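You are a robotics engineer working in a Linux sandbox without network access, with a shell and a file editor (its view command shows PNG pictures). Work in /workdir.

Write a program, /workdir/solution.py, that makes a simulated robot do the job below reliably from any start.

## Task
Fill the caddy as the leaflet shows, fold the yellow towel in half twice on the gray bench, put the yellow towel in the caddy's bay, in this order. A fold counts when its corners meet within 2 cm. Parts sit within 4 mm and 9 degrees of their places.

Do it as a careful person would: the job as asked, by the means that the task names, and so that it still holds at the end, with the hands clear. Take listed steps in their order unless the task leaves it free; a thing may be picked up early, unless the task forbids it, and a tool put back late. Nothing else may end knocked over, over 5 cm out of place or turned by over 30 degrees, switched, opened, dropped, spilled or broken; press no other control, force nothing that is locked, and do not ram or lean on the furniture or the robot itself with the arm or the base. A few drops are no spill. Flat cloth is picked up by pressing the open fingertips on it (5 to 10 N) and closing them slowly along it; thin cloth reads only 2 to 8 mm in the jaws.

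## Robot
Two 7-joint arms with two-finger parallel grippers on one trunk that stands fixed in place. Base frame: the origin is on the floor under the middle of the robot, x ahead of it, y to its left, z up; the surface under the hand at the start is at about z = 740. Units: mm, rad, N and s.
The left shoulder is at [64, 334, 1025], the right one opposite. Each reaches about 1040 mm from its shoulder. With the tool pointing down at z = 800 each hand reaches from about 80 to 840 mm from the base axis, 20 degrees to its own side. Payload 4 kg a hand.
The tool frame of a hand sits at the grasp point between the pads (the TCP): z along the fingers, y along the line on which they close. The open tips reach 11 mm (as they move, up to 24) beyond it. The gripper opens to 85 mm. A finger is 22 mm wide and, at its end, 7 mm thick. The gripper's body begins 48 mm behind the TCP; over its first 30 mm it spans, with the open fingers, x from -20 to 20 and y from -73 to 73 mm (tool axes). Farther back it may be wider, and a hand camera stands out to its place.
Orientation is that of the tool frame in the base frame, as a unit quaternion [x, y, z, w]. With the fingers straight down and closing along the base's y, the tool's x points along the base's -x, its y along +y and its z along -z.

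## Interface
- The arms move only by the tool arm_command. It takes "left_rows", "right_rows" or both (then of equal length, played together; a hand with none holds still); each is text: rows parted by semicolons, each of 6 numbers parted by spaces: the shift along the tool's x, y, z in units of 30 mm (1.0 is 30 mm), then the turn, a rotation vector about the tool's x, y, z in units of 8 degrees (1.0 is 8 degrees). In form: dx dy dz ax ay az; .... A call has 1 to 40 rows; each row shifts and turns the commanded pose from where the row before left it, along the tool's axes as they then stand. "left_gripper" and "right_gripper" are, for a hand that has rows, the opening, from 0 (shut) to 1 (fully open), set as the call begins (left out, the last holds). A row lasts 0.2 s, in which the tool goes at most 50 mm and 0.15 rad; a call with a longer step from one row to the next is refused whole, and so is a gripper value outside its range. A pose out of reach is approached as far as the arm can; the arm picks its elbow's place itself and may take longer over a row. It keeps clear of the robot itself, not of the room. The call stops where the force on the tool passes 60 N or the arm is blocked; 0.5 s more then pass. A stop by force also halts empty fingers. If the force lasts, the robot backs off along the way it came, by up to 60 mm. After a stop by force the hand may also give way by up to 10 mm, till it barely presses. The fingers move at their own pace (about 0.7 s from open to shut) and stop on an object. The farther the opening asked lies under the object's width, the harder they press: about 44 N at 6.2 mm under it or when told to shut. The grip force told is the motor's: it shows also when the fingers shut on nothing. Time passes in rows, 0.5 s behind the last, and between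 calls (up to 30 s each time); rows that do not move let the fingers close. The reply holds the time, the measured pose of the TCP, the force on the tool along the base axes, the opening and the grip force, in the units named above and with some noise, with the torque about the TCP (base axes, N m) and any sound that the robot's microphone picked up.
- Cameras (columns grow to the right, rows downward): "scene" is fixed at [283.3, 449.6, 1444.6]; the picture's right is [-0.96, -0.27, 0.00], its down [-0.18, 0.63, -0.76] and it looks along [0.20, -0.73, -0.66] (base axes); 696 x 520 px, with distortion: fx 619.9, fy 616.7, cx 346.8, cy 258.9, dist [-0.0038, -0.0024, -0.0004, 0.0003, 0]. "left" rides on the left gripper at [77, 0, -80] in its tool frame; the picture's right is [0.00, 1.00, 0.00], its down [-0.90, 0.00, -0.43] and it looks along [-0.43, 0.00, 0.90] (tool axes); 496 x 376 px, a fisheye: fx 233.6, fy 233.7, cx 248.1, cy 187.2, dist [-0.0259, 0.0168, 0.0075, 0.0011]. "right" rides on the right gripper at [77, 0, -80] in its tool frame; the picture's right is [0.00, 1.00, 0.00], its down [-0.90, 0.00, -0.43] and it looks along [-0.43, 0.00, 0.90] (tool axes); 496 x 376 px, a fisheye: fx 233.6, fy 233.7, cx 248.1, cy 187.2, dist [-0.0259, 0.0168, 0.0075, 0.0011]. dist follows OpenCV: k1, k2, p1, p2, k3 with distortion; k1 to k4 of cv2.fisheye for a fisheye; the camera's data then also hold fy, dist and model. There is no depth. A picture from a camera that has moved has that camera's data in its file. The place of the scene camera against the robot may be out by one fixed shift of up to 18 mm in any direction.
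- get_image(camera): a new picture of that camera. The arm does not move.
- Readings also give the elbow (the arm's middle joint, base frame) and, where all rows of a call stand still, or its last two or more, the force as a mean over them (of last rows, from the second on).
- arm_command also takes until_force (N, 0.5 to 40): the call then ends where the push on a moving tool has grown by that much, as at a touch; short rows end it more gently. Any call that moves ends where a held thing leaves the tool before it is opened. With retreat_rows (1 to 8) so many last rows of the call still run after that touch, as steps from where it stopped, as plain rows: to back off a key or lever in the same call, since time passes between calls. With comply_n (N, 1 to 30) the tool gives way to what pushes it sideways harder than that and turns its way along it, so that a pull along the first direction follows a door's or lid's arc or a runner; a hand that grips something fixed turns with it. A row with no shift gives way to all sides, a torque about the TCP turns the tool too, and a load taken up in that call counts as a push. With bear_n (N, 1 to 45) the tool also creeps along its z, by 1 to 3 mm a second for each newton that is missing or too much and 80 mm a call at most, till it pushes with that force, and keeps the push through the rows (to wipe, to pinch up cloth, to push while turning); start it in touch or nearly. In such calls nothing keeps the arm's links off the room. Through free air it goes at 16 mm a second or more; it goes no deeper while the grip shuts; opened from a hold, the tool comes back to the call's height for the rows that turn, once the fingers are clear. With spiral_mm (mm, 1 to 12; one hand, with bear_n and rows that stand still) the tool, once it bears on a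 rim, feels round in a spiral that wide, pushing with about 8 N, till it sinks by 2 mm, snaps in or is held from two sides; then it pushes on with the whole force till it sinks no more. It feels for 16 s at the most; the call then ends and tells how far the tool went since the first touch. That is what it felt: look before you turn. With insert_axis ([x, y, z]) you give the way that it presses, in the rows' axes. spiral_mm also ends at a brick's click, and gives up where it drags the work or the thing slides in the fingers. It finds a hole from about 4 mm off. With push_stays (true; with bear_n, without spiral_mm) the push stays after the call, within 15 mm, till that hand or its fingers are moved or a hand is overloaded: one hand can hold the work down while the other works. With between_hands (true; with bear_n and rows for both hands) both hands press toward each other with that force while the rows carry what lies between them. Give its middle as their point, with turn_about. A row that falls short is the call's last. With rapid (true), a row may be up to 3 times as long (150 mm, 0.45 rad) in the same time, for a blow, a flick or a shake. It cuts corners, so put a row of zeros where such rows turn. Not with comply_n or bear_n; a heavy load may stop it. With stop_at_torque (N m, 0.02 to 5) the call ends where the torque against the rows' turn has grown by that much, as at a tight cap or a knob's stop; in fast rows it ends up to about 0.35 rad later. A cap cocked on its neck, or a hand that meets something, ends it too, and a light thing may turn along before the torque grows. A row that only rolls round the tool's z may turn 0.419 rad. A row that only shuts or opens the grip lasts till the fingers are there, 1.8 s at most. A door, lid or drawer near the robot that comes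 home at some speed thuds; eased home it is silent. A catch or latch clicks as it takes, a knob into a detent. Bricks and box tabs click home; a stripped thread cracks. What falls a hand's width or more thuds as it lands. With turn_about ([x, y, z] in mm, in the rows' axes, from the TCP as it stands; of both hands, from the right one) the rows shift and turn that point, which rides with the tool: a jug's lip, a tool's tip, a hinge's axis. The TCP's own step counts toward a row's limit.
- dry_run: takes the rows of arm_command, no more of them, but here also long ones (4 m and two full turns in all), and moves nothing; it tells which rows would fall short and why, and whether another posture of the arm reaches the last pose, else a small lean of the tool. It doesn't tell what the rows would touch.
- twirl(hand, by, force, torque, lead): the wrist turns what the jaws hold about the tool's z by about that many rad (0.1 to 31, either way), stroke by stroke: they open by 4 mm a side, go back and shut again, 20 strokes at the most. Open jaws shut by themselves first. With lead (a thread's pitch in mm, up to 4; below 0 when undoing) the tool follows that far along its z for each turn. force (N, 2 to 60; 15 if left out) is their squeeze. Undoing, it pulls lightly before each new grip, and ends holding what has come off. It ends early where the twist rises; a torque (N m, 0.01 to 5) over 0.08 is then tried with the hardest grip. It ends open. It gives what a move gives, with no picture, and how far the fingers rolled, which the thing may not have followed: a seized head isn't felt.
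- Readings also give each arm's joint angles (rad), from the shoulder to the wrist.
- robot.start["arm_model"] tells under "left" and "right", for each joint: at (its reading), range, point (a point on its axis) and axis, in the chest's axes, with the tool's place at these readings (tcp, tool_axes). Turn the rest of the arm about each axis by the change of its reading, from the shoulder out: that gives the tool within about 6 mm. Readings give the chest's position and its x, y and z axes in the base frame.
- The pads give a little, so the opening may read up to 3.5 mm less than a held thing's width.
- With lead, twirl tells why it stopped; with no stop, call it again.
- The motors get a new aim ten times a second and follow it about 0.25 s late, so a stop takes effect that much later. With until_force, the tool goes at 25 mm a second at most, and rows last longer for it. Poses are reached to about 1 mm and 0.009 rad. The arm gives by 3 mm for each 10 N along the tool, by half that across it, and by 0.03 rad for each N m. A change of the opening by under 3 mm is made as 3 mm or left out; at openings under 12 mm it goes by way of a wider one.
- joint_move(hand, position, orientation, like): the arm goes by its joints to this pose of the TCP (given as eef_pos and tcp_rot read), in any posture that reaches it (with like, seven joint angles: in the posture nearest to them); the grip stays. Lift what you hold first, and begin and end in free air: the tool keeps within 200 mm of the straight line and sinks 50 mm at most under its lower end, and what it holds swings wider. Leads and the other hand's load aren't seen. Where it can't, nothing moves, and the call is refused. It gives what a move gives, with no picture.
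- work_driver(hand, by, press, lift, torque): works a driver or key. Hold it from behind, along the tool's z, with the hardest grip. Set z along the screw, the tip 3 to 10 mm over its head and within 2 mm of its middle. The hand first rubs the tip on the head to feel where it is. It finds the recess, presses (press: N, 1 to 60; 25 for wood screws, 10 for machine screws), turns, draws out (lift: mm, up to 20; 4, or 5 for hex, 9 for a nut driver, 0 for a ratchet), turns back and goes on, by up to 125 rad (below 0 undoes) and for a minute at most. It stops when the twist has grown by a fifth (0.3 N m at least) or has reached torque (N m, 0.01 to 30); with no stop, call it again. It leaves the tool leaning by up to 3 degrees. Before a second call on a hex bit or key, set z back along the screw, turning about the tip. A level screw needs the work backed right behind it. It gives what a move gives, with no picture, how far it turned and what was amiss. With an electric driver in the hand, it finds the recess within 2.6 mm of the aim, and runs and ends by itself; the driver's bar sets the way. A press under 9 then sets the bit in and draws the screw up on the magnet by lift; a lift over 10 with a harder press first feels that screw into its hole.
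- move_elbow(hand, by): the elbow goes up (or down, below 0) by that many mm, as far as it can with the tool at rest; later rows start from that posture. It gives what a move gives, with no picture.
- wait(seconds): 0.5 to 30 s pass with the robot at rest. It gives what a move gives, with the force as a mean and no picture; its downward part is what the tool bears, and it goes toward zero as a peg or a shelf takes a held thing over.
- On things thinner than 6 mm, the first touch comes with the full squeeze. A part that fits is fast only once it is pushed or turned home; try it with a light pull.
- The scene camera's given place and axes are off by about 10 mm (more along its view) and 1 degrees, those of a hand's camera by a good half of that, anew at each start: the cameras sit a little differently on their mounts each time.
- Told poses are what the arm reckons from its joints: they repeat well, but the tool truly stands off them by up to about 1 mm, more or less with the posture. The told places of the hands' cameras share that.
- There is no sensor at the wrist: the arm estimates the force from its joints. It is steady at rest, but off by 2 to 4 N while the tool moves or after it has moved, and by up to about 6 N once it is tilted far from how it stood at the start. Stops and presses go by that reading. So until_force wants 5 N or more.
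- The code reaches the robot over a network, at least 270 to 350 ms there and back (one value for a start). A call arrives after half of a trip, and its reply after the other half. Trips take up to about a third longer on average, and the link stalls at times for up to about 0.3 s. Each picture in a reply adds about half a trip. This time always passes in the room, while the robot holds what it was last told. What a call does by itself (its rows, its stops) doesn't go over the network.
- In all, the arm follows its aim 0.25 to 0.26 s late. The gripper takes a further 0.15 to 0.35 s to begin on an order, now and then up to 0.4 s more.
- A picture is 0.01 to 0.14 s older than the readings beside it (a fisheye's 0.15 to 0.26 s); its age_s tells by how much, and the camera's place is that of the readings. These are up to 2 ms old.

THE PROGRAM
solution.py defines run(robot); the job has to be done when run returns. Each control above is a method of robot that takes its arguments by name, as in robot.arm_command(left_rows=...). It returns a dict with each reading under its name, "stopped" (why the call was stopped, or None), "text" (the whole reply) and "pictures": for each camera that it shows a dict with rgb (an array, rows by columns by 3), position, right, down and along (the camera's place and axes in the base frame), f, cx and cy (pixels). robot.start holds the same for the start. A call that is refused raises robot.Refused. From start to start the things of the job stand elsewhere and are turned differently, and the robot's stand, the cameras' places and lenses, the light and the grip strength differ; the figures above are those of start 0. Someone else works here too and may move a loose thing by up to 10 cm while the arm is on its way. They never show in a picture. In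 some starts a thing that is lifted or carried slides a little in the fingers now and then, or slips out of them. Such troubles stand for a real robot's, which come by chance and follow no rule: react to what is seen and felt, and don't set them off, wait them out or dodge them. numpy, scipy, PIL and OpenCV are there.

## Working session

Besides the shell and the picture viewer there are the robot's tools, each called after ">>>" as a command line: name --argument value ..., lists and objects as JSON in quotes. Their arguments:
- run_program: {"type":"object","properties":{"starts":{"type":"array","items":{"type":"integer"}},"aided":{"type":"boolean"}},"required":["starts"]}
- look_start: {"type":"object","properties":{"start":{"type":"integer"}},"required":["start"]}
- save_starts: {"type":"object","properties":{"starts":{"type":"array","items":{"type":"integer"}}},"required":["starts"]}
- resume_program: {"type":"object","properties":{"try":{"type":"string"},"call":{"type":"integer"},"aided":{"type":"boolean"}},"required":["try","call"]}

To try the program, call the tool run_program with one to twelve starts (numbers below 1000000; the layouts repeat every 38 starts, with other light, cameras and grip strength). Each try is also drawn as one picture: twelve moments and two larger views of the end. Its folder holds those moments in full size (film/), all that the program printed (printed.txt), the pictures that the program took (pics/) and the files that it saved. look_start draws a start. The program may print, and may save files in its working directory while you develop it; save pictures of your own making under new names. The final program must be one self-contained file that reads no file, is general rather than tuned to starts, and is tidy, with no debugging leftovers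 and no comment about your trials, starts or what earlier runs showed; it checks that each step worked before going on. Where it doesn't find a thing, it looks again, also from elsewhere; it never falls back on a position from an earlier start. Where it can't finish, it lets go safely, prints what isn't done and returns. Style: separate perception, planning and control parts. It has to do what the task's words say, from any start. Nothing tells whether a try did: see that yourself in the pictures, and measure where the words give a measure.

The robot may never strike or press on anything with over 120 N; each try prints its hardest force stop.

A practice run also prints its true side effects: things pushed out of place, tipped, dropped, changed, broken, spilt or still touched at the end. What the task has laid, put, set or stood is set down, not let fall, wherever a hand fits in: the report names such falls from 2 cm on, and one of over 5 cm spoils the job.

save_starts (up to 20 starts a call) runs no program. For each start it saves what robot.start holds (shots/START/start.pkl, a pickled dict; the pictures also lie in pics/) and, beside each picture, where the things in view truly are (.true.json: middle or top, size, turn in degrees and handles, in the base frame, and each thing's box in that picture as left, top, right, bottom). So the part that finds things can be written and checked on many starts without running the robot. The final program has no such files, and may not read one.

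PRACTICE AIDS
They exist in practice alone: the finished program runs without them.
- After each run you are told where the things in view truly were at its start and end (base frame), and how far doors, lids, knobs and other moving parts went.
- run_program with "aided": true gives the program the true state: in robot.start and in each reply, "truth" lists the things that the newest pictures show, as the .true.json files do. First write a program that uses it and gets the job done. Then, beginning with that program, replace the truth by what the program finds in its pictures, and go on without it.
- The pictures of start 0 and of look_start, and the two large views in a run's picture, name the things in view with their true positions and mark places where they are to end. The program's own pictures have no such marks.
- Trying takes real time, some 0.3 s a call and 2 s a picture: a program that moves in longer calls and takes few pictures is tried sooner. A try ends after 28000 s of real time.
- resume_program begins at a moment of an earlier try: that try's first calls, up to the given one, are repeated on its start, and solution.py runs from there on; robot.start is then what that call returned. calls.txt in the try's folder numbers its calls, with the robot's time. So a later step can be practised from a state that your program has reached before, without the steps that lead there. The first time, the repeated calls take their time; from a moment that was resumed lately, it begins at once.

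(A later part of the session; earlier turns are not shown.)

```bash
cd /workdir; cat src/28_towel.py src/40_arm.py src/15_models.py
```

```text
# ============================================================================
# Perception: the towel
# ============================================================================

class Outline:
    """The towel's border as seen from above, as points round it."""

    def __init__(self, border, cut):
        self.border = border
        self.cut = cut  # the points at which it runs out of sight
        moments = cv2.moments(np.float32(border[:, :2]))
        self.area = moments["m00"]
        self.middle = vec(moments["m10"] / self.area, moments["m01"] / self.area, BENCH_Z)

    def farthest_from(self, point):
        return self.border[np.linalg.norm(self.border - point, axis=1).argmax()]

    def farthest_along(self, direction):
        return self.border[(self.border @ heading(direction)).argmax()]

    def inward(self, point):
        """The direction into the cloth from a point on the border."""
        index = np.linalg.norm(self.border - point, axis=1).argmin()
        around = np.roll(self.border, 25 - index, axis=0)[:51]
        chord = around[-12:].mean(axis=0) - around[:12].mean(axis=0)
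        return bearing(chord) + 90

    def side(self, frame, half):
        """The straight line, as a point and its outward normal, along the side at x = half[0] of a frame."""
        x, y, _ = frame.local(self.border).T
        on_side = (x > 0) & (np.abs(y) < half[1] - 16)
        slope, offset = least_squares(lambda line: np.polyval(line, y[on_side]) - x[on_side], [0, half[0]],
                                      loss="soft_l1").x
        return frame.apply(vec(offset, 0, 0)), frame.R @ unit(vec(1, -slope, 0))

    def panel(self, direction):
        """The four-sided figure that fits the border, facing about in a direction."""
        centre, size, turn = cv2.minAreaRect(np.float32(self.border[:, :2]))
        first = round(wrap(direction - turn) / 90)
        sides = [self.side(Pose([*centre, BENCH_Z], rot_z(turn + 90 * k)), np.roll(size, k) / 2)
                 for k in range(first, first + 4)]
        corners = [np.linalg.solve([n, m, UP], [n @ p, m @ q, BENCH_Z])
                   for (p, n), (q, m) in zip(sides, sides[1:] + sides[:1])]
        stray = np.max([(self.border - p) @ n for p, n in sides], axis=0)
        blunt = [np.linalg.norm(self.border - corner, axis=1).min() for corner in corners]
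        return Panel(np.array(corners), float(np.abs(stray).max()), max(blunt))


@dataclass
class Panel:
    """Cloth that lies as a rectangle, more or less."""
    corners: np.ndarray  # far left, near left, near right, far right
    stray: float         # how far the border leaves its sides
    blunt: float         # how far the cloth falls short of its corners

    @property
    def middle(self):
        return self.corners.mean(axis=0)

    @property
    def flanks(self):
        """The middles of its left and right sides."""
        return self.corners[:2].mean(axis=0), self.corners[2:].mean(axis=0)

    @property
    def direction(self):
        return bearing(self.corners[0] - self.corners[1] + self.corners[3] - self.corners[2])

    @property
    def lengths(self):
        """The lengths of its left and right sides."""
        return vec(distance(*self.corners[:2]), distance(*self.corners[2:]))

    @property
    def widths(self):
        """The lengths of its far and near sides."""
        return vec(distance(*self.corners[::3]), distance(*self.corners[1:3]))


def is_towel(view, scene):
    """1 on the pixels that show the towel, -1 on the others."""
    red, blue, _ = cv2.split(view.tone)
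    others = scene.lookalikes(view, "bamboo") | view.cover(scene.part_shapes(), 3)
    return np.where((blue < -0.22) & (red > -0.08) & (red < 0.42) & ~others, 1.0, -1.0)


def snapped(contour, yellowness):
    """The cells (column, row) of a contour, each moved across it to where the yellow begins."""
    along = unit(np.roll(contour, -4, axis=0) - np.roll(contour, 4, axis=0))
    inward, offsets = along[:, ::-1] * (1, -1), np.arange(-3, 3.1, 0.5)
    profiles = sample(yellowness, contour[:, None] + inward[:, None] * offsets[:, None])
    slope = np.gradient(cv2.GaussianBlur(profiles, (5, 5), 1.2), axis=1)
    return contour + inward * peak_offsets(slope, offsets, slope.argmax(axis=1))[0][:, None]


def find_towel(views, scene, height):
    """The outline of the towel, taken to lie this high over the bench, or None."""
    x0, _, y0, y1 = scene.bench
    grid, level = Grid(x0 - 5, x0 + 620, y0 + 350, y1 + 5, 1.5), BENCH_Z + height
    cloth = np.uint8(grid.blend(views, [is_towel(view, scene) for view in views], level) > 0)
    cloth = cv2.morphologyEx(cv2.morphologyEx(cloth, cv2.MORPH_OPEN, disc(1)), cv2.MORPH_CLOSE, disc(3))
    contours = cv2.findContours(cloth, cv2.RETR_EXTERNAL, cv2.CHAIN_APPROX_NONE)[0]
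    contour = max(contours, key=cv2.contourArea, default=None)
    if contour is None or cv2.contourArea(contour) * grid.step ** 2 < 4000:
        return None
    contour = contour[:, 0]
    cells = snapped(contour, grid.blend(views, [view.rgb @ vec(0.5, 0.5, -1.1) for view in views], level))
    border = np.c_[grid.origin + grid.step * cells[:, ::-1], np.full(len(cells), BENCH_Z)]
    unseen = np.uint8(grid.blend(views, [1.0] * len(views), level) < 0.5)
    return Outline(border, border[cv2.dilate(unseen, disc(3))[contour[:, 1], contour[:, 0]] > 0])
# ============================================================================
# Control: the arms
# ============================================================================

class Trouble(Exception):
    """A step did not work out; the text says which and how."""


class Arm:
    """One arm, its gripper and its camera."""

    def __init__(self, rig, side):
        self.rig, self.side = rig, side
        start = rig.robot.start
        self.reach = Reach(start["arm_model"][side], np.array(start["chest position"], float))
        self.mount = np.zeros(6)
        self.aim = self.pose  # the pose that the motors were last sent to

    def _read(self, name):
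        return self.rig.reading[f"{self.side}_{name}"]

    @property
    def pose(self):
        return Pose(self._read("eef_pos"), Rotation.from_quat(self._read("tcp_rot")).as_matrix())

    @property
    def joints(self):
        return np.array(self._read("joint angles"), float)

    @property
    def force(self):
        return np.array(self._read("wrist_force"), float)

    @property
    def width(self):
        return float(self._read("width"))

    def holds(self, thickness=1.0):
        return self.width > thickness and self._read("finger_force") > 5

    def look(self):
        picture = self.rig.robot.get_image(camera=self.side)["pictures"][self.side]
        return View(picture, self.mount, self.pose, self.width)

    def move(self, *goals, **options):
        """Go through the poses in straight lines; tells why the motion stopped, or None."""
        return self.rig.move({self: goals}, **options)

    def shift(self, shift, **options):
        return self.move(self.aim.shifted(shift), **options)

    def hold_still(self, rows=1, opening=None, **options):
        return self.rig.play({self: [self.aim] * rows}, opening, 0, **options)

    def set_opening(self, opening):
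        self.hold_still(1, opening)

    def go(self, goal, relief, opening=None, load=None):
        """Go to a pose over everything in the relief, with the points of a load in the tool frame."""
        self.raise_elbow()
        for by_joints in (False, True):
            if by_joints:
                self.move(next(overhead_poses(self.reach, self.pose), self.pose), opening=opening)
                self.regroup(next(overhead_poses(self.reach, goal), goal), goal)
            path = route(self.reach, relief, self.aim, goal, self.joints, max(self.width, opening or 0), load,
                         -1.0 if by_joints else -0.03)
            if path:
                self.run(path, opening)
            if self.is_at(goal):
                return
        raise Trouble(f"the {self.side} arm cannot get to a pose")

    def raise_elbow(self):
        shoulder_angle = self.reach.posture([self.pose])[0][0, 1]
        sag = self.reach.shoulder[2] + self.reach.upper * np.cos(shoulder_angle) - self._read("elbow")[2]
        if sag > 30:
            self.rig.note(self.rig.robot.move_elbow(hand=self.side, by=float(sag)))

    def run(self, path, opening=None):
        stopped = self.rig.play({self: path}, opening)
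        if stopped:
            raise Trouble(f"the {self.side} arm was stopped on its way: {stopped}")

    def look_at(self, point, camera, relief, facing=None):
        """A view of a point from about a place, or None if the arm can't get one."""
        pose = vantage(self.reach, relief, point, camera, self.joints, facing)
        if pose is None:
            return None
        self.go(pose, relief)
        return self.look()

    def is_at(self, goal, slack=9.0):
        turn = Rotation.from_matrix(self.pose.R.T @ goal.R).magnitude()
        return distance(self.pose.p, goal.p) < slack and turn < 0.06

    def regroup(self, goal, onward=None):
        """Go to a pose by the joints, ending in a posture that is untwisted there or at an onward pose."""
        onward = onward or goal
        like = self.reach.follow(between(onward, goal, 12), self.reach.posture([onward])[0][0])[1]
        try:
            self.rig.note(self.rig.robot.joint_move(
                hand=self.side, position=goal.p.tolist(), like=like.tolist(),
                orientation=Rotation.from_matrix(goal.R).as_quat().tolist()))
        except self.rig.robot.Refused as refusal:
            raise Trouble(f"the {self.side} arm cannot reach a pose: {refusal}")


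def row_text(start, end):
    step = start.inverse() @ end
    return " ".join(f"{x:.5f}" for x in (*step.p / 30, *Rotation.from_matrix(step.R).as_rotvec(degrees=True) / 8))


class Rig:
    """The link to the robot: turns paths into rows and keeps the newest reading."""

    def __init__(self, robot):
        self.robot, self.reading = robot, robot.start
        self.left, self.right = Arm(self, "left"), Arm(self, "right")

    def other(self, arm):
        return self.left if arm is self.right else self.right

    def note(self, reading):
        """Take in a reading. An aim that its arm has not reached is given up; a near one is nudged toward it."""
        self.reading = reading
        for arm in (self.left, self.right):
            near = arm.is_at(arm.aim, 3.0)
            arm.aim = between(arm.aim, arm.pose, 4)[0] if near else arm.pose

    def play(self, paths, opening=None, settle=1, **options):
        """Run dense paths of equal length, one pose a row; tells why the motion stopped, or None."""
        paths = {arm: path + path[-1:] * settle for arm, path in paths.items()}
        for first in range(0, len(next(iter(paths.values()))), 40):
            for arm, path in paths.items():
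                poses = [path[first - 1] if first else arm.aim] + path[first:first + 40]
                options[f"{arm.side}_rows"] = ";".join(row_text(a, b) for a, b in zip(poses, poses[1:]))
                arm.aim = poses[-1]
                if opening is not None:
                    options[f"{arm.side}_gripper"] = float(np.clip(opening / FULL_OPENING, 0, 1))
            self.note(self.robot.arm_command(**options))
            if self.reading["stopped"]:
                return self.reading["stopped"]
        return None

    def move(self, goals, step=45.0, opening=None, settle=1, **options):
        """Take one or both hands through their poses, in step with each other."""
        paths, poses = {arm: [] for arm in goals}, {arm: arm.aim for arm in goals}
        for stage in zip(*goals.values()):
            count = max(rows_needed(poses[arm], goal, step) for arm, goal in zip(goals, stage))
            for arm, goal in zip(goals, stage):
                paths[arm] += between(poses[arm], goal, count)
                poses[arm] = goal
        return self.play(paths, opening, settle, **options)


# ============================================================================
# Models: the shapes of the things and of the hand
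# ============================================================================

BENCH_Z = 740.0
BENCH_SIZE = (780.0, 1380.0)
WALL_TOP = 1500.0
SAFE_Z = 1040.0                # at this height a hand may swing freely
HANDY_PLACE = vec(520, -500)   # where the right hand works most freely

# The caddy's frame stands on the bench in its middle; x points from the insert to the bay.
CADDY_HALF = (156.0, 106.0)
WALL = 6.0
RIM_Z, INSERT_Z, FLOOR_Z = BENCH_Z + 30, BENCH_Z + 20.5, BENCH_Z + 6
INSERT_END = -40.0
BAY_MIDDLE = vec(55, 0, 0)

# The drying board's frame stands on the bench in its middle; x points to the rack of ribs.
BOARD_HALF = (165.0, 80.0)
BOARD_Z, RACK_Z = BENCH_Z + 9, BENCH_Z + 29
RACK = (38.0, 158.0, -50.0, 50.0)
BRUSH_BLOCK = (-150.0, -120.0, 25.0, 55.0)

# The leaflet's frame stands on the bench under its middle; x points away from the reader.
LEAFLET_HALF = (97.0, 210.0)
LEAFLET_HEIGHT = 265.0

# The towel's sides; by what they are divided after no, one and two folds; and what the creases add to that.
TOWEL = (317.0, 285.0)
FOLDED = ((1, 1), (1, 2), (2, 2))
CREASE = ((0, 0), (0, 0), (0, 0))

BLADE_LENGTH = 80.0
FULL_OPENING = 85.0
CAMERA_AT = vec(77, 0, -80)
CAMERA_AIM = unit(vec(-0.3, 0, 0.95))  # a line of sight well clear of the fingers


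def turned(*profile):
    """Vertices of a round convex piece from (radius, height) pairs."""
    angles = np.linspace(0, 2 * np.pi, 24, endpoint=False)
    return np.vstack([np.c_[r * np.cos(angles), r * np.sin(angles), np.full(24, z)] for r, z in profile])


def box_corners(x0, x1, y0, y1, z0, z1):
    return np.array(list(itertools.product((x0, x1), (y0, y1), (z0, z1))), float)


def rib_blade():
    outline = ((-40, 0), (-40, 21), (-28, 39), (-19, 48.5), (-11, 50.5), (28, 54.5), (34, 53.7),
               (38, 51), (40, 46), (40, 21), (40, 0))
    return np.array([(x, y, z) for y, z in outline for x in (-3, 3)], float)


@dataclass(frozen=True, eq=False)
class Part:
    """A part of the kit. Its frame stands in the middle of its foot, turned like the caddy's."""
    name: str
    pieces: tuple      # convex pieces as (vertices, colour)
    hole: tuple        # x, y and the half sizes of its hole in the caddy's frame
    turns: int         # how many ways round it fits its hole; 0 if it is round
    holds: tuple       # heights at which the pads may hold it, and its width there; the best first
    lying: float       # tilt of its axis when it lies on its side
    stand: tuple = ()  # x, y of its stand on the drying board

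    @property
    def vertices(self):
        return np.vstack([vertices for vertices, _ in self.pieces])

    @property
    def height(self):
        return float(self.vertices[:, 2].max())

    @property
    def middle(self):
        return vec(0, 0, self.height / 2)

    @property
    def mark(self):
        """The colour by which it is best found."""
        return next(colour for _, colour in self.pieces if colour != "white")

    @property
    def is_blade(self):
        return self.turns == 1

    @property
    def is_reversible(self):
        return len(self.pieces) == 1 and not self.turns

    def has_flats(self, height):
        return self.turns == 4 and height < self.pieces[0][0][:, 2].max()

    def shapes(self, pose):
        return [pose.apply(vertices) for vertices, _ in self.pieces]


def rib(colour, slot, stand):
    return Part(f"{colour} rib", ((rib_blade(), colour),), (slot, 50.2, 4, 41), 1, ((37, 6),), 90, (stand, 0))


def knob(colour):
    return (turned((7.5, 20), (7, 33)), colour), (turned((7, 33), (9.6, 41), (9.6, 48), (8, 52)), colour)


# The leaflet's steps, in its order.
KIT = (
    rib("red", -54.5, 55), rib("blue", -94.3, 141), rib("bamboo", -134.2, 98),
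    Part("slip jar", ((turned((18, 0), (18, 40)), "white"), (turned((18.5, 40), (18.5, 50)), "blue")),
         (-64.6, -20.8, 19, 19), 0, ((34, 37), (41, 37), (15, 36)), 89.3),
    Part("texture roller", ((turned((9.8, 0), (9.8, 66)), "orange"),),
         (-59.7, -82.6, 11, 11), 0, ((44, 20), (54, 20), (33, 20)), 90),
    Part("round stamp", ((turned((13, 0), (13, 20)), "brown"), *knob("brown")),
         (-128.5, -16.7, 14, 14), 0, ((39, 20), (44, 20), (10, 26)), 96.9),
    Part("square stamp", ((box_corners(-11, 11, -11, 11, 0, 20), "black"), *knob("black")),
         (-128.4, -79.6, 12, 12), 4, ((39, 20), (44, 20), (10, 22)), 92.9),
    Part("slip brush", ((turned((5, 0), (5, 103)), "bamboo"), (turned((5.4, 103), (5.4, 112)), "black"),
                        (turned((5, 112), (6, 120), (4, 131), (0.5, 140)), "white")),
         (-95.6, -52.7, 6, 6), 0, ((88, 11), (96, 11), (60, 11), (25, 11)), 89.5, (-135, 40)),
)


def fingertip_reach(opening):
    """How far the fingertips stand beyond the TCP."""
    return float(np.sqrt(57.15 ** 2 - (opening / 2 - 5.5) ** 2) - 32.8)


def hand_boxes(opening):
    """The hand as boxes (x0, x1, y0, y1, z0, z1) in the tool frame; the two pads come first."""
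    gap, tip = opening / 2, fingertip_reach(opening)
    finger = [(-11, 11, gap, gap + 7, tip - 38, tip),
              (-7.5, 7.5, gap + 7, gap + 13.5, tip - 38, tip - 6),
              (-19, 19, gap, gap + 34, tip - 54, tip - 38),
              (-19, 19, min(gap, 22), min(gap + 54, 73), -100, tip - 54)]
    boxes = [box for x0, x1, y0, y1, z0, z1 in finger
             for box in ((x0, x1, y0, y1, z0, z1), (x0, x1, -y1, -y0, z0, z1))]
    return np.array(boxes + [(-19, 19, -45, 45, -100, -48), (-58, -30, -19, 19, -120, -80),
                             (35, 98, -17, 17, -125, -84), (30, 80, -48, 48, -175, -136),
                             (-36, 36, -38, 38, -260, -98), (-48, 48, -48, 48, -360, -260)], float)
```

```bash
cd /workdir; cat src/42_survey.py src/44_pack.py src/90_dev.py exp/_th.py exp/tw.py exp/fill.py; cat build.sh lg.sh
```

```text
# ============================================================================
# Control: looking round
# ============================================================================

PARKED = {"left": Pose([400, 330, 1090], hand_down(-20)), "right": Pose([400, -560, 1090], hand_down(10))}
SURVEY = ((380, -650, 0), (660, -650, 15), (660, -350, 25), (380, -350, 0))
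SECOND_SURVEY = ((640, -150, 30), (300, -150, 10), (300, -500, 10), (560, -480, 20))


def sweep(arm, stations):
    """Views from high over the bench, before anything is known about it."""
    views = []
    for x, y, lean in stations:
        R = hand_down(10, lean)
        goal = Pose(vec(x, y, 1130) - R @ CAMERA_AT, R)
        arm.run(arm.reach.way(arm.aim, [goal], arm.joints)[0])
        if not arm.is_at(goal):
            arm.regroup(goal)
        views.append(arm.look())
    return views


def rise_and_park(arm):
    goals = [arm.pose.at_height(max(arm.pose.p[2], SAFE_Z)), PARKED[arm.side]]
    arm.run(arm.reach.way(arm.aim, goals, arm.joints)[0])
    if not arm.is_at(goals[-1]):
        arm.regroup(goals[-1])


def survey(rig):
    """Find the furniture; tells the scene and the views of it."""
    arm, views = rig.right, []
    rise_and_park(rig.left)
    for stations in (SURVEY, SECOND_SURVEY):
        views += sweep(arm, stations)
        caddy = find_caddy(views)
        furniture = caddy and (find_board(views, caddy), find_leaflet(views, caddy))
        if furniture and all(furniture):
            break
    else:
        raise Trouble("the caddy, the drying board or the leaflet was not found")
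    return Scene(find_bench(views), caddy, *furniture), views


def find_parts(arm, scene, views):
    """Calibrate the camera on the caddy's insert, and find the parts in the survey's views or in new ones."""
    calibrate_camera(arm, scene, views)
    scene.bench = find_bench(views)
    scene.board = find_board(views, scene.caddy) or scene.board
    scene.leaflet = find_leaflet(views, scene.caddy) or scene.leaflet
    scene.check_stands(views)
    for part in KIT:
        if part not in scene.parts and not scene.seek(part, views):
            comb_bench(arm, scene, part, views)


def calibrate_camera(arm, scene, far):
    """Find how the camera sits on its mount, and with it the caddy's exact place."""
    insert = scene.caddy.apply(vec(-95, 0, 20))
    relief = Relief(scene, extra=KIT[-1].shapes(scene.stand(KIT[-1])))
    for turn in (0, 15):
        near = []
        for facing, aside, height in ((0, 130, 290), (-80, 0, 175), (0, -50, 185), (80, 0, 175)):
            point = insert + vec(0, aside, 0)
            camera = point + height * (UP + 0.25 * heading(facing + turn))
            near.append(arm.look_at(point, camera, relief, facing + turn))
        fit = calibrate([view for view in near if view], far, scene.caddy, KIT, arm.mount)
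        if fit is not None:
            arm.mount, scene.caddy = fit
            return
    raise Trouble(f"the {arm.side} camera could not be set by the caddy's insert")


def comb_bench(arm, scene, part, views=None):
    """Look over the bench place by place till a part is found."""
    x0, _, y0, _ = scene.bench
    views = [] if views is None else views
    for dx, dy in ((40, 450), (40, 220), (250, 220), (440, 220), (440, 470), (250, 450), (250, 700), (40, 700), (250, 930)):
        point = vec(x0 + dx, y0 + dy, BENCH_Z)
        view = arm.look_at(point, point + 330 * UP, Relief(scene))
        if view is not None:
            views.append(view)
            if scene.seek(part, views[-6:]) and inspect(arm, scene, part, scene.parts[part].pose.apply(part.middle)):
                return
    raise Trouble(f"the {part.name} was not found")


def inspect(arm, scene, part, point, radius=60.0):
    """Look for a part round a point from three sides."""
    point, relief = at_height(point, BENCH_Z + 15), Relief(scene)
    height = 220 + 0.5 * radius
    offsets = [0.4 * height * heading(angle) + height * UP for angle in (180, -60, 60)]
    views = [arm.look_at(point, point + offset, relief) for offset in offsets]
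    views = [view for view in views if view]
    if len(views) < 2 or not scene.seek(part, views, point, radius):
        return False
    scene.parts[part].inspected = True
    return True


def find_caddy_again(arm, scene, load):
    """Look for the caddy from high up, with the points of a load in the tool frame."""
    middle, views = scene.caddy.p, []
    for aside in (-70, 70):
        pose = vantage(arm.reach, Relief(scene), middle, middle + vec(0, aside, 380), arm.joints)
        arm.go(pose, Relief(scene), load=load)
        views.append(arm.look())
    guess = find_caddy(views)
    if guess is None or not any(scene.confirm_caddy(view, [view.tool.apply(load)], guess) for view in views):
        raise Trouble("the caddy was not found again")


# ============================================================================
# Control: filling the caddy
# ============================================================================

HOLE_DEPTH = INSERT_Z - FLOOR_Z
# Where a part is tried if it lands on its hole's rim: along the pads, and across them.
PROBES = ((0, 0), (1.6, 0), (-1.6, 0), (0, 1.3), (0, -1.3), (3.2, 0), (-3.2, 0), (4.8, 0), (-4.8, 0))
BLADE_PROBES = ((0, 0), (0, 1.3), (0, -1.3), (1.8, 0), (-1.8, 0))


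class Packer:
    """Takes the parts to their holes, one by one."""

    def __init__(self, arm, scene):
        self.arm, self.scene = arm, scene

    def fill(self):
        for part in KIT:
            for _ in range(8):
                if self.scene.is_seated(part):
                    break
                self.advance(part)
            else:
                raise Trouble(f"the {part.name} could not be set in its hole")

    def advance(self, part):
        """Move a part once, and find out where that has left it."""
        arm, scene = self.arm, self.scene
        found = scene.parts[part]
        if tilt_of(found.pose) > 3 and not found.inspected:
            self.find_again(part, found.pose.apply(part.middle), 60)
        plan = plan_step(arm.reach, scene, part)
        if plan is None:
            raise Trouble(f"there is no way to take hold of the {part.name}")
        try:
            held = self.pick(part, plan)
            if distance(plan.target.p, scene.hole(part).p) < 1:
                self.insert(part, plan, held)
            else:
                self.set_down(part, plan.grip, plan.target, held)
        except Trouble as trouble:
            print(f"{part.name}: {trouble}")
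            last = arm.pose.p if part not in scene.parts else scene.parts[part].pose.p
            self.let_go(part)
            self.find_again(part, last, 170)

    def find_again(self, part, near, radius):
        if not inspect(self.arm, self.scene, part, near, radius):
            comb_bench(self.arm, self.scene, part)

    def let_go(self, part):
        """Open the jaws, after lowering whatever is still in them till it rests, and rise."""
        arm = self.arm
        if part not in self.scene.parts and arm.holds():
            arm.move(arm.pose.at_height(BENCH_Z), until_force=8)
        arm.set_opening(min(arm.width + 16, FULL_OPENING))
        arm.shift(max(880 - arm.pose.p[2], 20) * UP, step=25)

    def sighted(self, part, plan, views, allowance=0.0):
        """Keep a plan on its part, which the last of the views must still show; tells the pose of the grasp."""
        before = self.scene.parts[part]
        if not self.scene.confirm(part, views[-1:], allowance):
            raise Trouble("it is not where it was")
        if len(views) > 1:
            self.scene.parts[part] = before
            self.scene.confirm(part, views, allowance)
        plan.start = self.scene.parts[part].pose @ before.pose.inverse() @ plan.start
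        return plan.start @ plan.grip.tool

    def pick(self, part, plan):
        """Grip a part and lift it off; tells its pose in the tool frame."""
        arm, grip, relief = self.arm, plan.grip, Relief(self.scene)
        above = (plan.start @ grip.tool).shifted(70 * UP)
        arm.go(beside(arm.reach, above, 70) if part.is_blade else above, relief, grip.opening)
        views = [arm.look()]
        grasp = self.sighted(part, plan, views)
        arm.move(grasp.shifted(70 * UP), grasp.shifted(55 * UP), settle=0)
        if arm.move(grasp, until_force=12):
            raise Trouble("the fingers met something")
        grasp = self.sighted(part, plan, views + [arm.look()], 0.17)
        if not arm.is_at(grasp, 1.5):
            arm.move(grasp, step=4)
        held = centred(part, arm.pose.inverse() @ plan.start, grip)
        arm.set_opening(0)
        if abs(arm.width - grip.width) > 3.5:
            raise Trouble("the jaws did not close on it")
        del self.scene.parts[part]
        arm.shift(25 * UP, step=12, settle=0)
        return held

    def carry(self, part, target, held):
        """Bring a held part over a target pose; tells a view from there and how it now sits in the fingers."""
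        arm = self.arm
        arm.go((target @ held.inverse()).shifted(32 * UP), Relief(self.scene), load=held.apply(part.vertices))
        view = arm.look()
        if not arm.holds():
            raise Trouble("it slipped from the fingers")
        return view, self.scene.held_pose(part, view, held)

    def insert(self, part, plan, held):
        arm, scene = self.arm, self.scene
        target = scene.caddy.inverse() @ plan.target
        for _ in range(3):
            view, held = self.carry(part, scene.caddy @ target, held)
            if not scene.confirm_caddy(view, part.shapes(arm.pose @ held)):
                find_caddy_again(arm, scene, held.apply(part.vertices))
            place = scene.caddy @ target @ held.inverse()
            if arm.is_at(place.shifted(32 * UP), 8):
                break
        if not self.feel_into_hole(part, place):
            arm.shift(25 * UP, step=12)
            grip = replace(plan.grip, tool=held.inverse())
            aside, _ = best_target(arm.reach, Relief(scene), grip, aside_targets(arm.reach, scene, part, 0), arm.joints)
            if aside is None:
                raise Trouble("it did not go into its hole")
            return self.set_down(part, grip, aside, held)
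        scene.parts[part] = Finding(scene.hole(part), 0.0, False)
        if not scene.confirm_in_hole(part, self.release(plan.grip)):
            scene.parts[part].pose = scene.hole(part).shifted(10 * UP)
            raise Trouble("it does not stand in its hole")

    def feel_into_hole(self, part, place):
        """Lower a held part into its hole, trying round about if it lands on the rim.

        A blade that stops part way down has turned in the fingers on an end of its slot.
        """
        arm = self.arm
        across = unit(at_height(place.R[:, 1], 0))
        for along, sideways in BLADE_PROBES if part.is_blade else PROBES:
            bottom = place.shifted(along * np.cross(across, UP) + sideways * across)
            arm.move(bottom.shifted((HOLE_DEPTH + 4) * UP), step=8)
            for force in (8, 14):
                arm.move(bottom.shifted(-3 * UP), until_force=force)
                short = arm.pose.p[2] - bottom.p[2]
                if not 2.5 < short < HOLE_DEPTH - 3:
                    break
            if not arm.holds():
                raise Trouble("it slipped from the fingers")
            if short < HOLE_DEPTH - 4:
                return short < 2.5 or not part.is_blade
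            arm.shift(5 * UP, settle=0)
        return False

    def set_down(self, part, grip, target, held):
        _, held = self.carry(part, target, held)
        place = target @ held.inverse()
        self.arm.move(place.shifted(16 * UP), step=10, settle=0)
        self.arm.move(place.shifted(-8 * UP), until_force=15 if part.is_blade else 7)
        self.scene.parts[part] = Finding(target, 0.0, True, inspected=True)
        if not self.scene.confirm(part, self.release(grip)):
            raise Trouble("it is not as it was set down")

    def release(self, grip):
        """Ease off, open the jaws and rise; tells two views of what they held."""
        arm = self.arm
        arm.move(arm.pose, settle=0)
        arm.set_opening(grip.release)
        arm.shift(85 * UP, step=20)
        views = [arm.look()]
        arm.go(beside(arm.reach, arm.aim, 90), Relief(self.scene))
        return views + [arm.look()]


import builtins, os, time, pickle, json
np.set_printoptions(precision=1, suppress=True, linewidth=170)
_log = open('log.txt', 'w')
def log(*a): builtins.print(*a, file=_log, flush=True)
try: START = int(os.getcwd().split('start')[-1])
except ValueError: START = -1
class Spy:
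    """wraps the robot: logs calls, keeps truth"""
    def __init__(s, robot):
        s.r = robot; s.start = robot.start; s.Refused = robot.Refused; s.t0 = time.time(); s.n = 0
        s.truth = {}; s.rec = []; s.last = robot.start; s.note(robot.start)
    def note(s, r):
        for t in r.get('truth') or []: s.truth[t['name']] = t
    def __getattr__(s, name):
        f = getattr(s.r, name)
        def g(**kw):
            r = f(**kw); s.n += 1; s.note(r)
            if name == 'get_image':
                log(f"#{s.n} img {kw['camera']}")
                s.rec.append(dict(n=s.n, camera=kw['camera'], truth=r.get('truth'), reading={k: v for k, v in s.last.items() if k not in ('pictures', 'text', 'truth', 'arm_model')}))
                pickle.dump(s.rec, open('rec.pkl', 'wb'))
            elif name != 'dry_run':
                s.last = r
                hs = [h for h in ('left', 'right') if h + '_rows' in kw or kw.get('hand') == h]
                opts = {k: (round(v, 2) if isinstance(v, float) else v) for k, v in kw.items() if 'rows' not in k and k not in ('position', 'orientation', 'like', 'hand')}
                if 'out of reach' in r['text'] or 'fell short' in r['text']: log('!! SHORT', [l[:160] for l in r['text'].split('\n') if 'reach' in l or 'short' in l][:1])
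                extra = [l for l in r['text'].split('\n') if l and l.split(':')[0] not in r and not l.startswith('truth')]
                log(f"  #{s.n} {name[:5]} t{r['time']} r{time.time()-s.t0:.0f}", *[f"{h[0]}{np.array(r[h+'_eef_pos'])} F{np.array(r[h+'_wrist_force'])} w{r[h+'_width']} q{np.array(r[h+'_joint angles'])[2:]}" for h in hs], opts or '', (r['stopped'] or '')[:75], *extra)
            return r
        return g
    def at(s, name):
        t = s.truth[name]; return np.array(t.get('centre', t.get('top')), float)
def for_cam(c, R): return Pose(np.array(c, float) - R @ CAMERA_AT, R)
def wrapm(cls, name, after):
    f = getattr(cls, name)
    def g(self, *a, **k):
        r = f(self, *a, **k); after(self, r, *a, **k); return r
    setattr(cls, name, g)
def print(*a): log('!!', *a); builtins.print(*a)
def corners(spy): return np.array(spy.truth['yellow towel']['own_corners'], float)
def spread(spy):
    C = corners(spy); return round(max(distance(a, b) for a in C for b in C))
def I(a): return str(np.round(a).astype(int).tolist()).replace(', ', ',')
class Enough(Exception): pass
def towel_hook(spy, limit=99):
    count = [0]
    def before(name):
        f = getattr(Folder, name)
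        def g(self, *a, **k):
            count[0] += 1
            if count[0] > limit: raise Enough()
            log('!! STEP', name, f'#{spy.n} t{spy.last["time"]}'); return f(self, *a, **k)
        setattr(Folder, name, g)
    for n in ('fetch', 'open_out', 'lay_anew', 'fold_sheet', 'fold_strip', 'stow'): before(n)
    def looked(self, o, *a, **k):
        sc = self.scene
        pickle.dump(dict(bench=sc.bench, frames=[(f.p, f.R) for f in (sc.caddy, sc.board, sc.leaflet)], mount=self.right.mount), open('scene.pkl', 'wb'))
        if 'yellow towel' not in spy.truth: return
        C = corners(spy); p = o.panel(10)
        if misfit(p, self.folds) < 45 and p.stray < 40:
            F = Pose(p.middle, rot_z(p.direction)); L = F.local(C)
            pairs = sorted(distance(a, b) for a, b in itertools.combinations(C, 2))
            log(f'!!   panel#{spy.n} f{self.folds}', I(p.middle[:2]), round(p.direction), 'L', p.lengths, 'W', p.widths, f'stray {p.stray:.0f} blunt {p.blunt:.0f}', 'C', I(L), I([pairs[:4], pairs[:2], pairs[-1:]][self.folds]))
        else: log(f'!!   look#{spy.n}', f'area {o.area / np.prod(TOWEL):.2f}', 'cut', len(o.cut), 'C', I(C - self.site.corner))
    wrapm(Folder, 'look', looked)
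    def pinched(self, r, holds, station, *a, **k):
        if 'yellow towel' not in spy.truth: return
        C = corners(spy)
        log('!!   pinch', *[f"{arm.side[0]} w{arm.width} at{I(self.fingertips(arm)[:2] - self.site.corner[:2])} corner {min(distance(c, arm.pose.apply(FINGERTIPS)) for c in C):.0f}" for arm in holds])
    wrapm(Folder, 'pinch', pinched)
def load_scene(rig, run):
    d = pickle.load(open(f'/workdir/runs/{run}/scene.pkl', 'rb')); rig.right.mount = d['mount']
    return Scene(d['bench'], *[Pose(*f) for f in d['frames']])
def run(robot):
    spy = Spy(robot); rig = Rig(spy); towel_hook(spy, 8)
    try:
        scene, views = survey(rig); folder = Folder(rig, scene); folder.fetch()
        calibrate_camera(rig.right, scene, views); scene.bench = find_bench(views); log('> mount', rig.right.mount.round(2).tolist())
        folder.fold_and_stow(); print('DONE', spread(spy), I(scene.caddy.local(corners(spy))))
    except (Trouble, Enough) as t: print('FAILED', t)
def hook(spy):
    def err(part, pose):
        t = spy.truth.get(part.name)
        return f"err{pose.apply(part.middle) - t['centre']} tilt {tilt_of(pose):.1f}/{t['tilt']}" + (f" yaw {wrap(pose.yaw - t['yaw'] - 90, 90):.1f}" if part.turns else '') if t else ''
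    def found(tag):
        def after(sc, r, part, *a, **k):
            f = sc.parts.get(part); log('>', tag, part.name, r, f and f'{f.likeness:.2f} ' + err(part, f.pose))
        return after
    for n in ('confirm', 'confirm_in_hole', 'seek'): wrapm(Scene, n, found(n))
    wrapm(Scene, 'held_pose', lambda sc, r, part, view, exp: log('> held', 'slid' if distance(r.p, exp.p) > 0.01 else 'same', r.p - exp.p, f'L{likeness(sc.sights(part, [view], view.tool.p), view.tool @ r):.2f}', err(part, view.tool @ r)))
    def cad(sc, r, *a):
        t = spy.truth['green caddy']; log('> caddy', r, np.round(sc.caddy.p[:2], 2).tolist(), f'{sc.caddy.yaw:.2f}', t['centre'], t['yaw'] + 90)
    wrapm(Scene, 'confirm_caddy', cad)
    f = Packer.feel_into_hole
    def lower(self, part, place):
        r = f(self, part, place); log('> lowered', r, self.arm.pose.p - place.p); return r
    Packer.feel_into_hole = lower
    g = Packer.pick
    def pick(self, part, plan):
        fl = lambda P: f"{wrap(bearing(P.R[:,1])+90):.0f}/{np.degrees(np.arcsin(P.R[2,0])):.0f}"
        log('>> PLAN', part.name, f'{plan.cost:.1f}', (plan.start @ plan.grip.tool).p, fl(plan.start @ plan.grip.tool), '->', (plan.target @ plan.grip.tool).p, fl(plan.target @ plan.grip.tool), plan.grip.opening)
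        return g(self, part, plan)
    Packer.pick = pick
def print(*a): log('!!', *a); builtins.print(*a)
def run(robot):
    spy = Spy(robot); rig = Rig(spy); hook(spy)
    try:
        scene = survey(rig); log('> mount', rig.right.mount.round(2).tolist())
        Packer(rig.right, scene).fill()
    except Trouble as t: print('FAILED', t)
    rise_and_park(rig.right)
#!/bin/bash
# build.sh [experiment...]: concatenate the sources into solution.py
cd /workdir
if [ -n "$1" ]; then cat $(ls src/[0-8]*.py) src/90_dev.py $(for e in "$@"; do echo exp/$e.py; done) > solution.py; else cat $(ls src/[0-8]*.py) > solution.py; fi
python3 -m py_compile solution.py && wc -l solution.py
python3 tmp/names.py
#!/bin/bash
# lg.sh RUN [pattern]: summary lines of a run's log
d=$(ls -d /workdir/runs/$1* | head -${3:-9}); for r in $d; do echo "== ${r##*/}"; grep -- "${2:-^!!}" $r/log.txt | cut -c1-200; done
```

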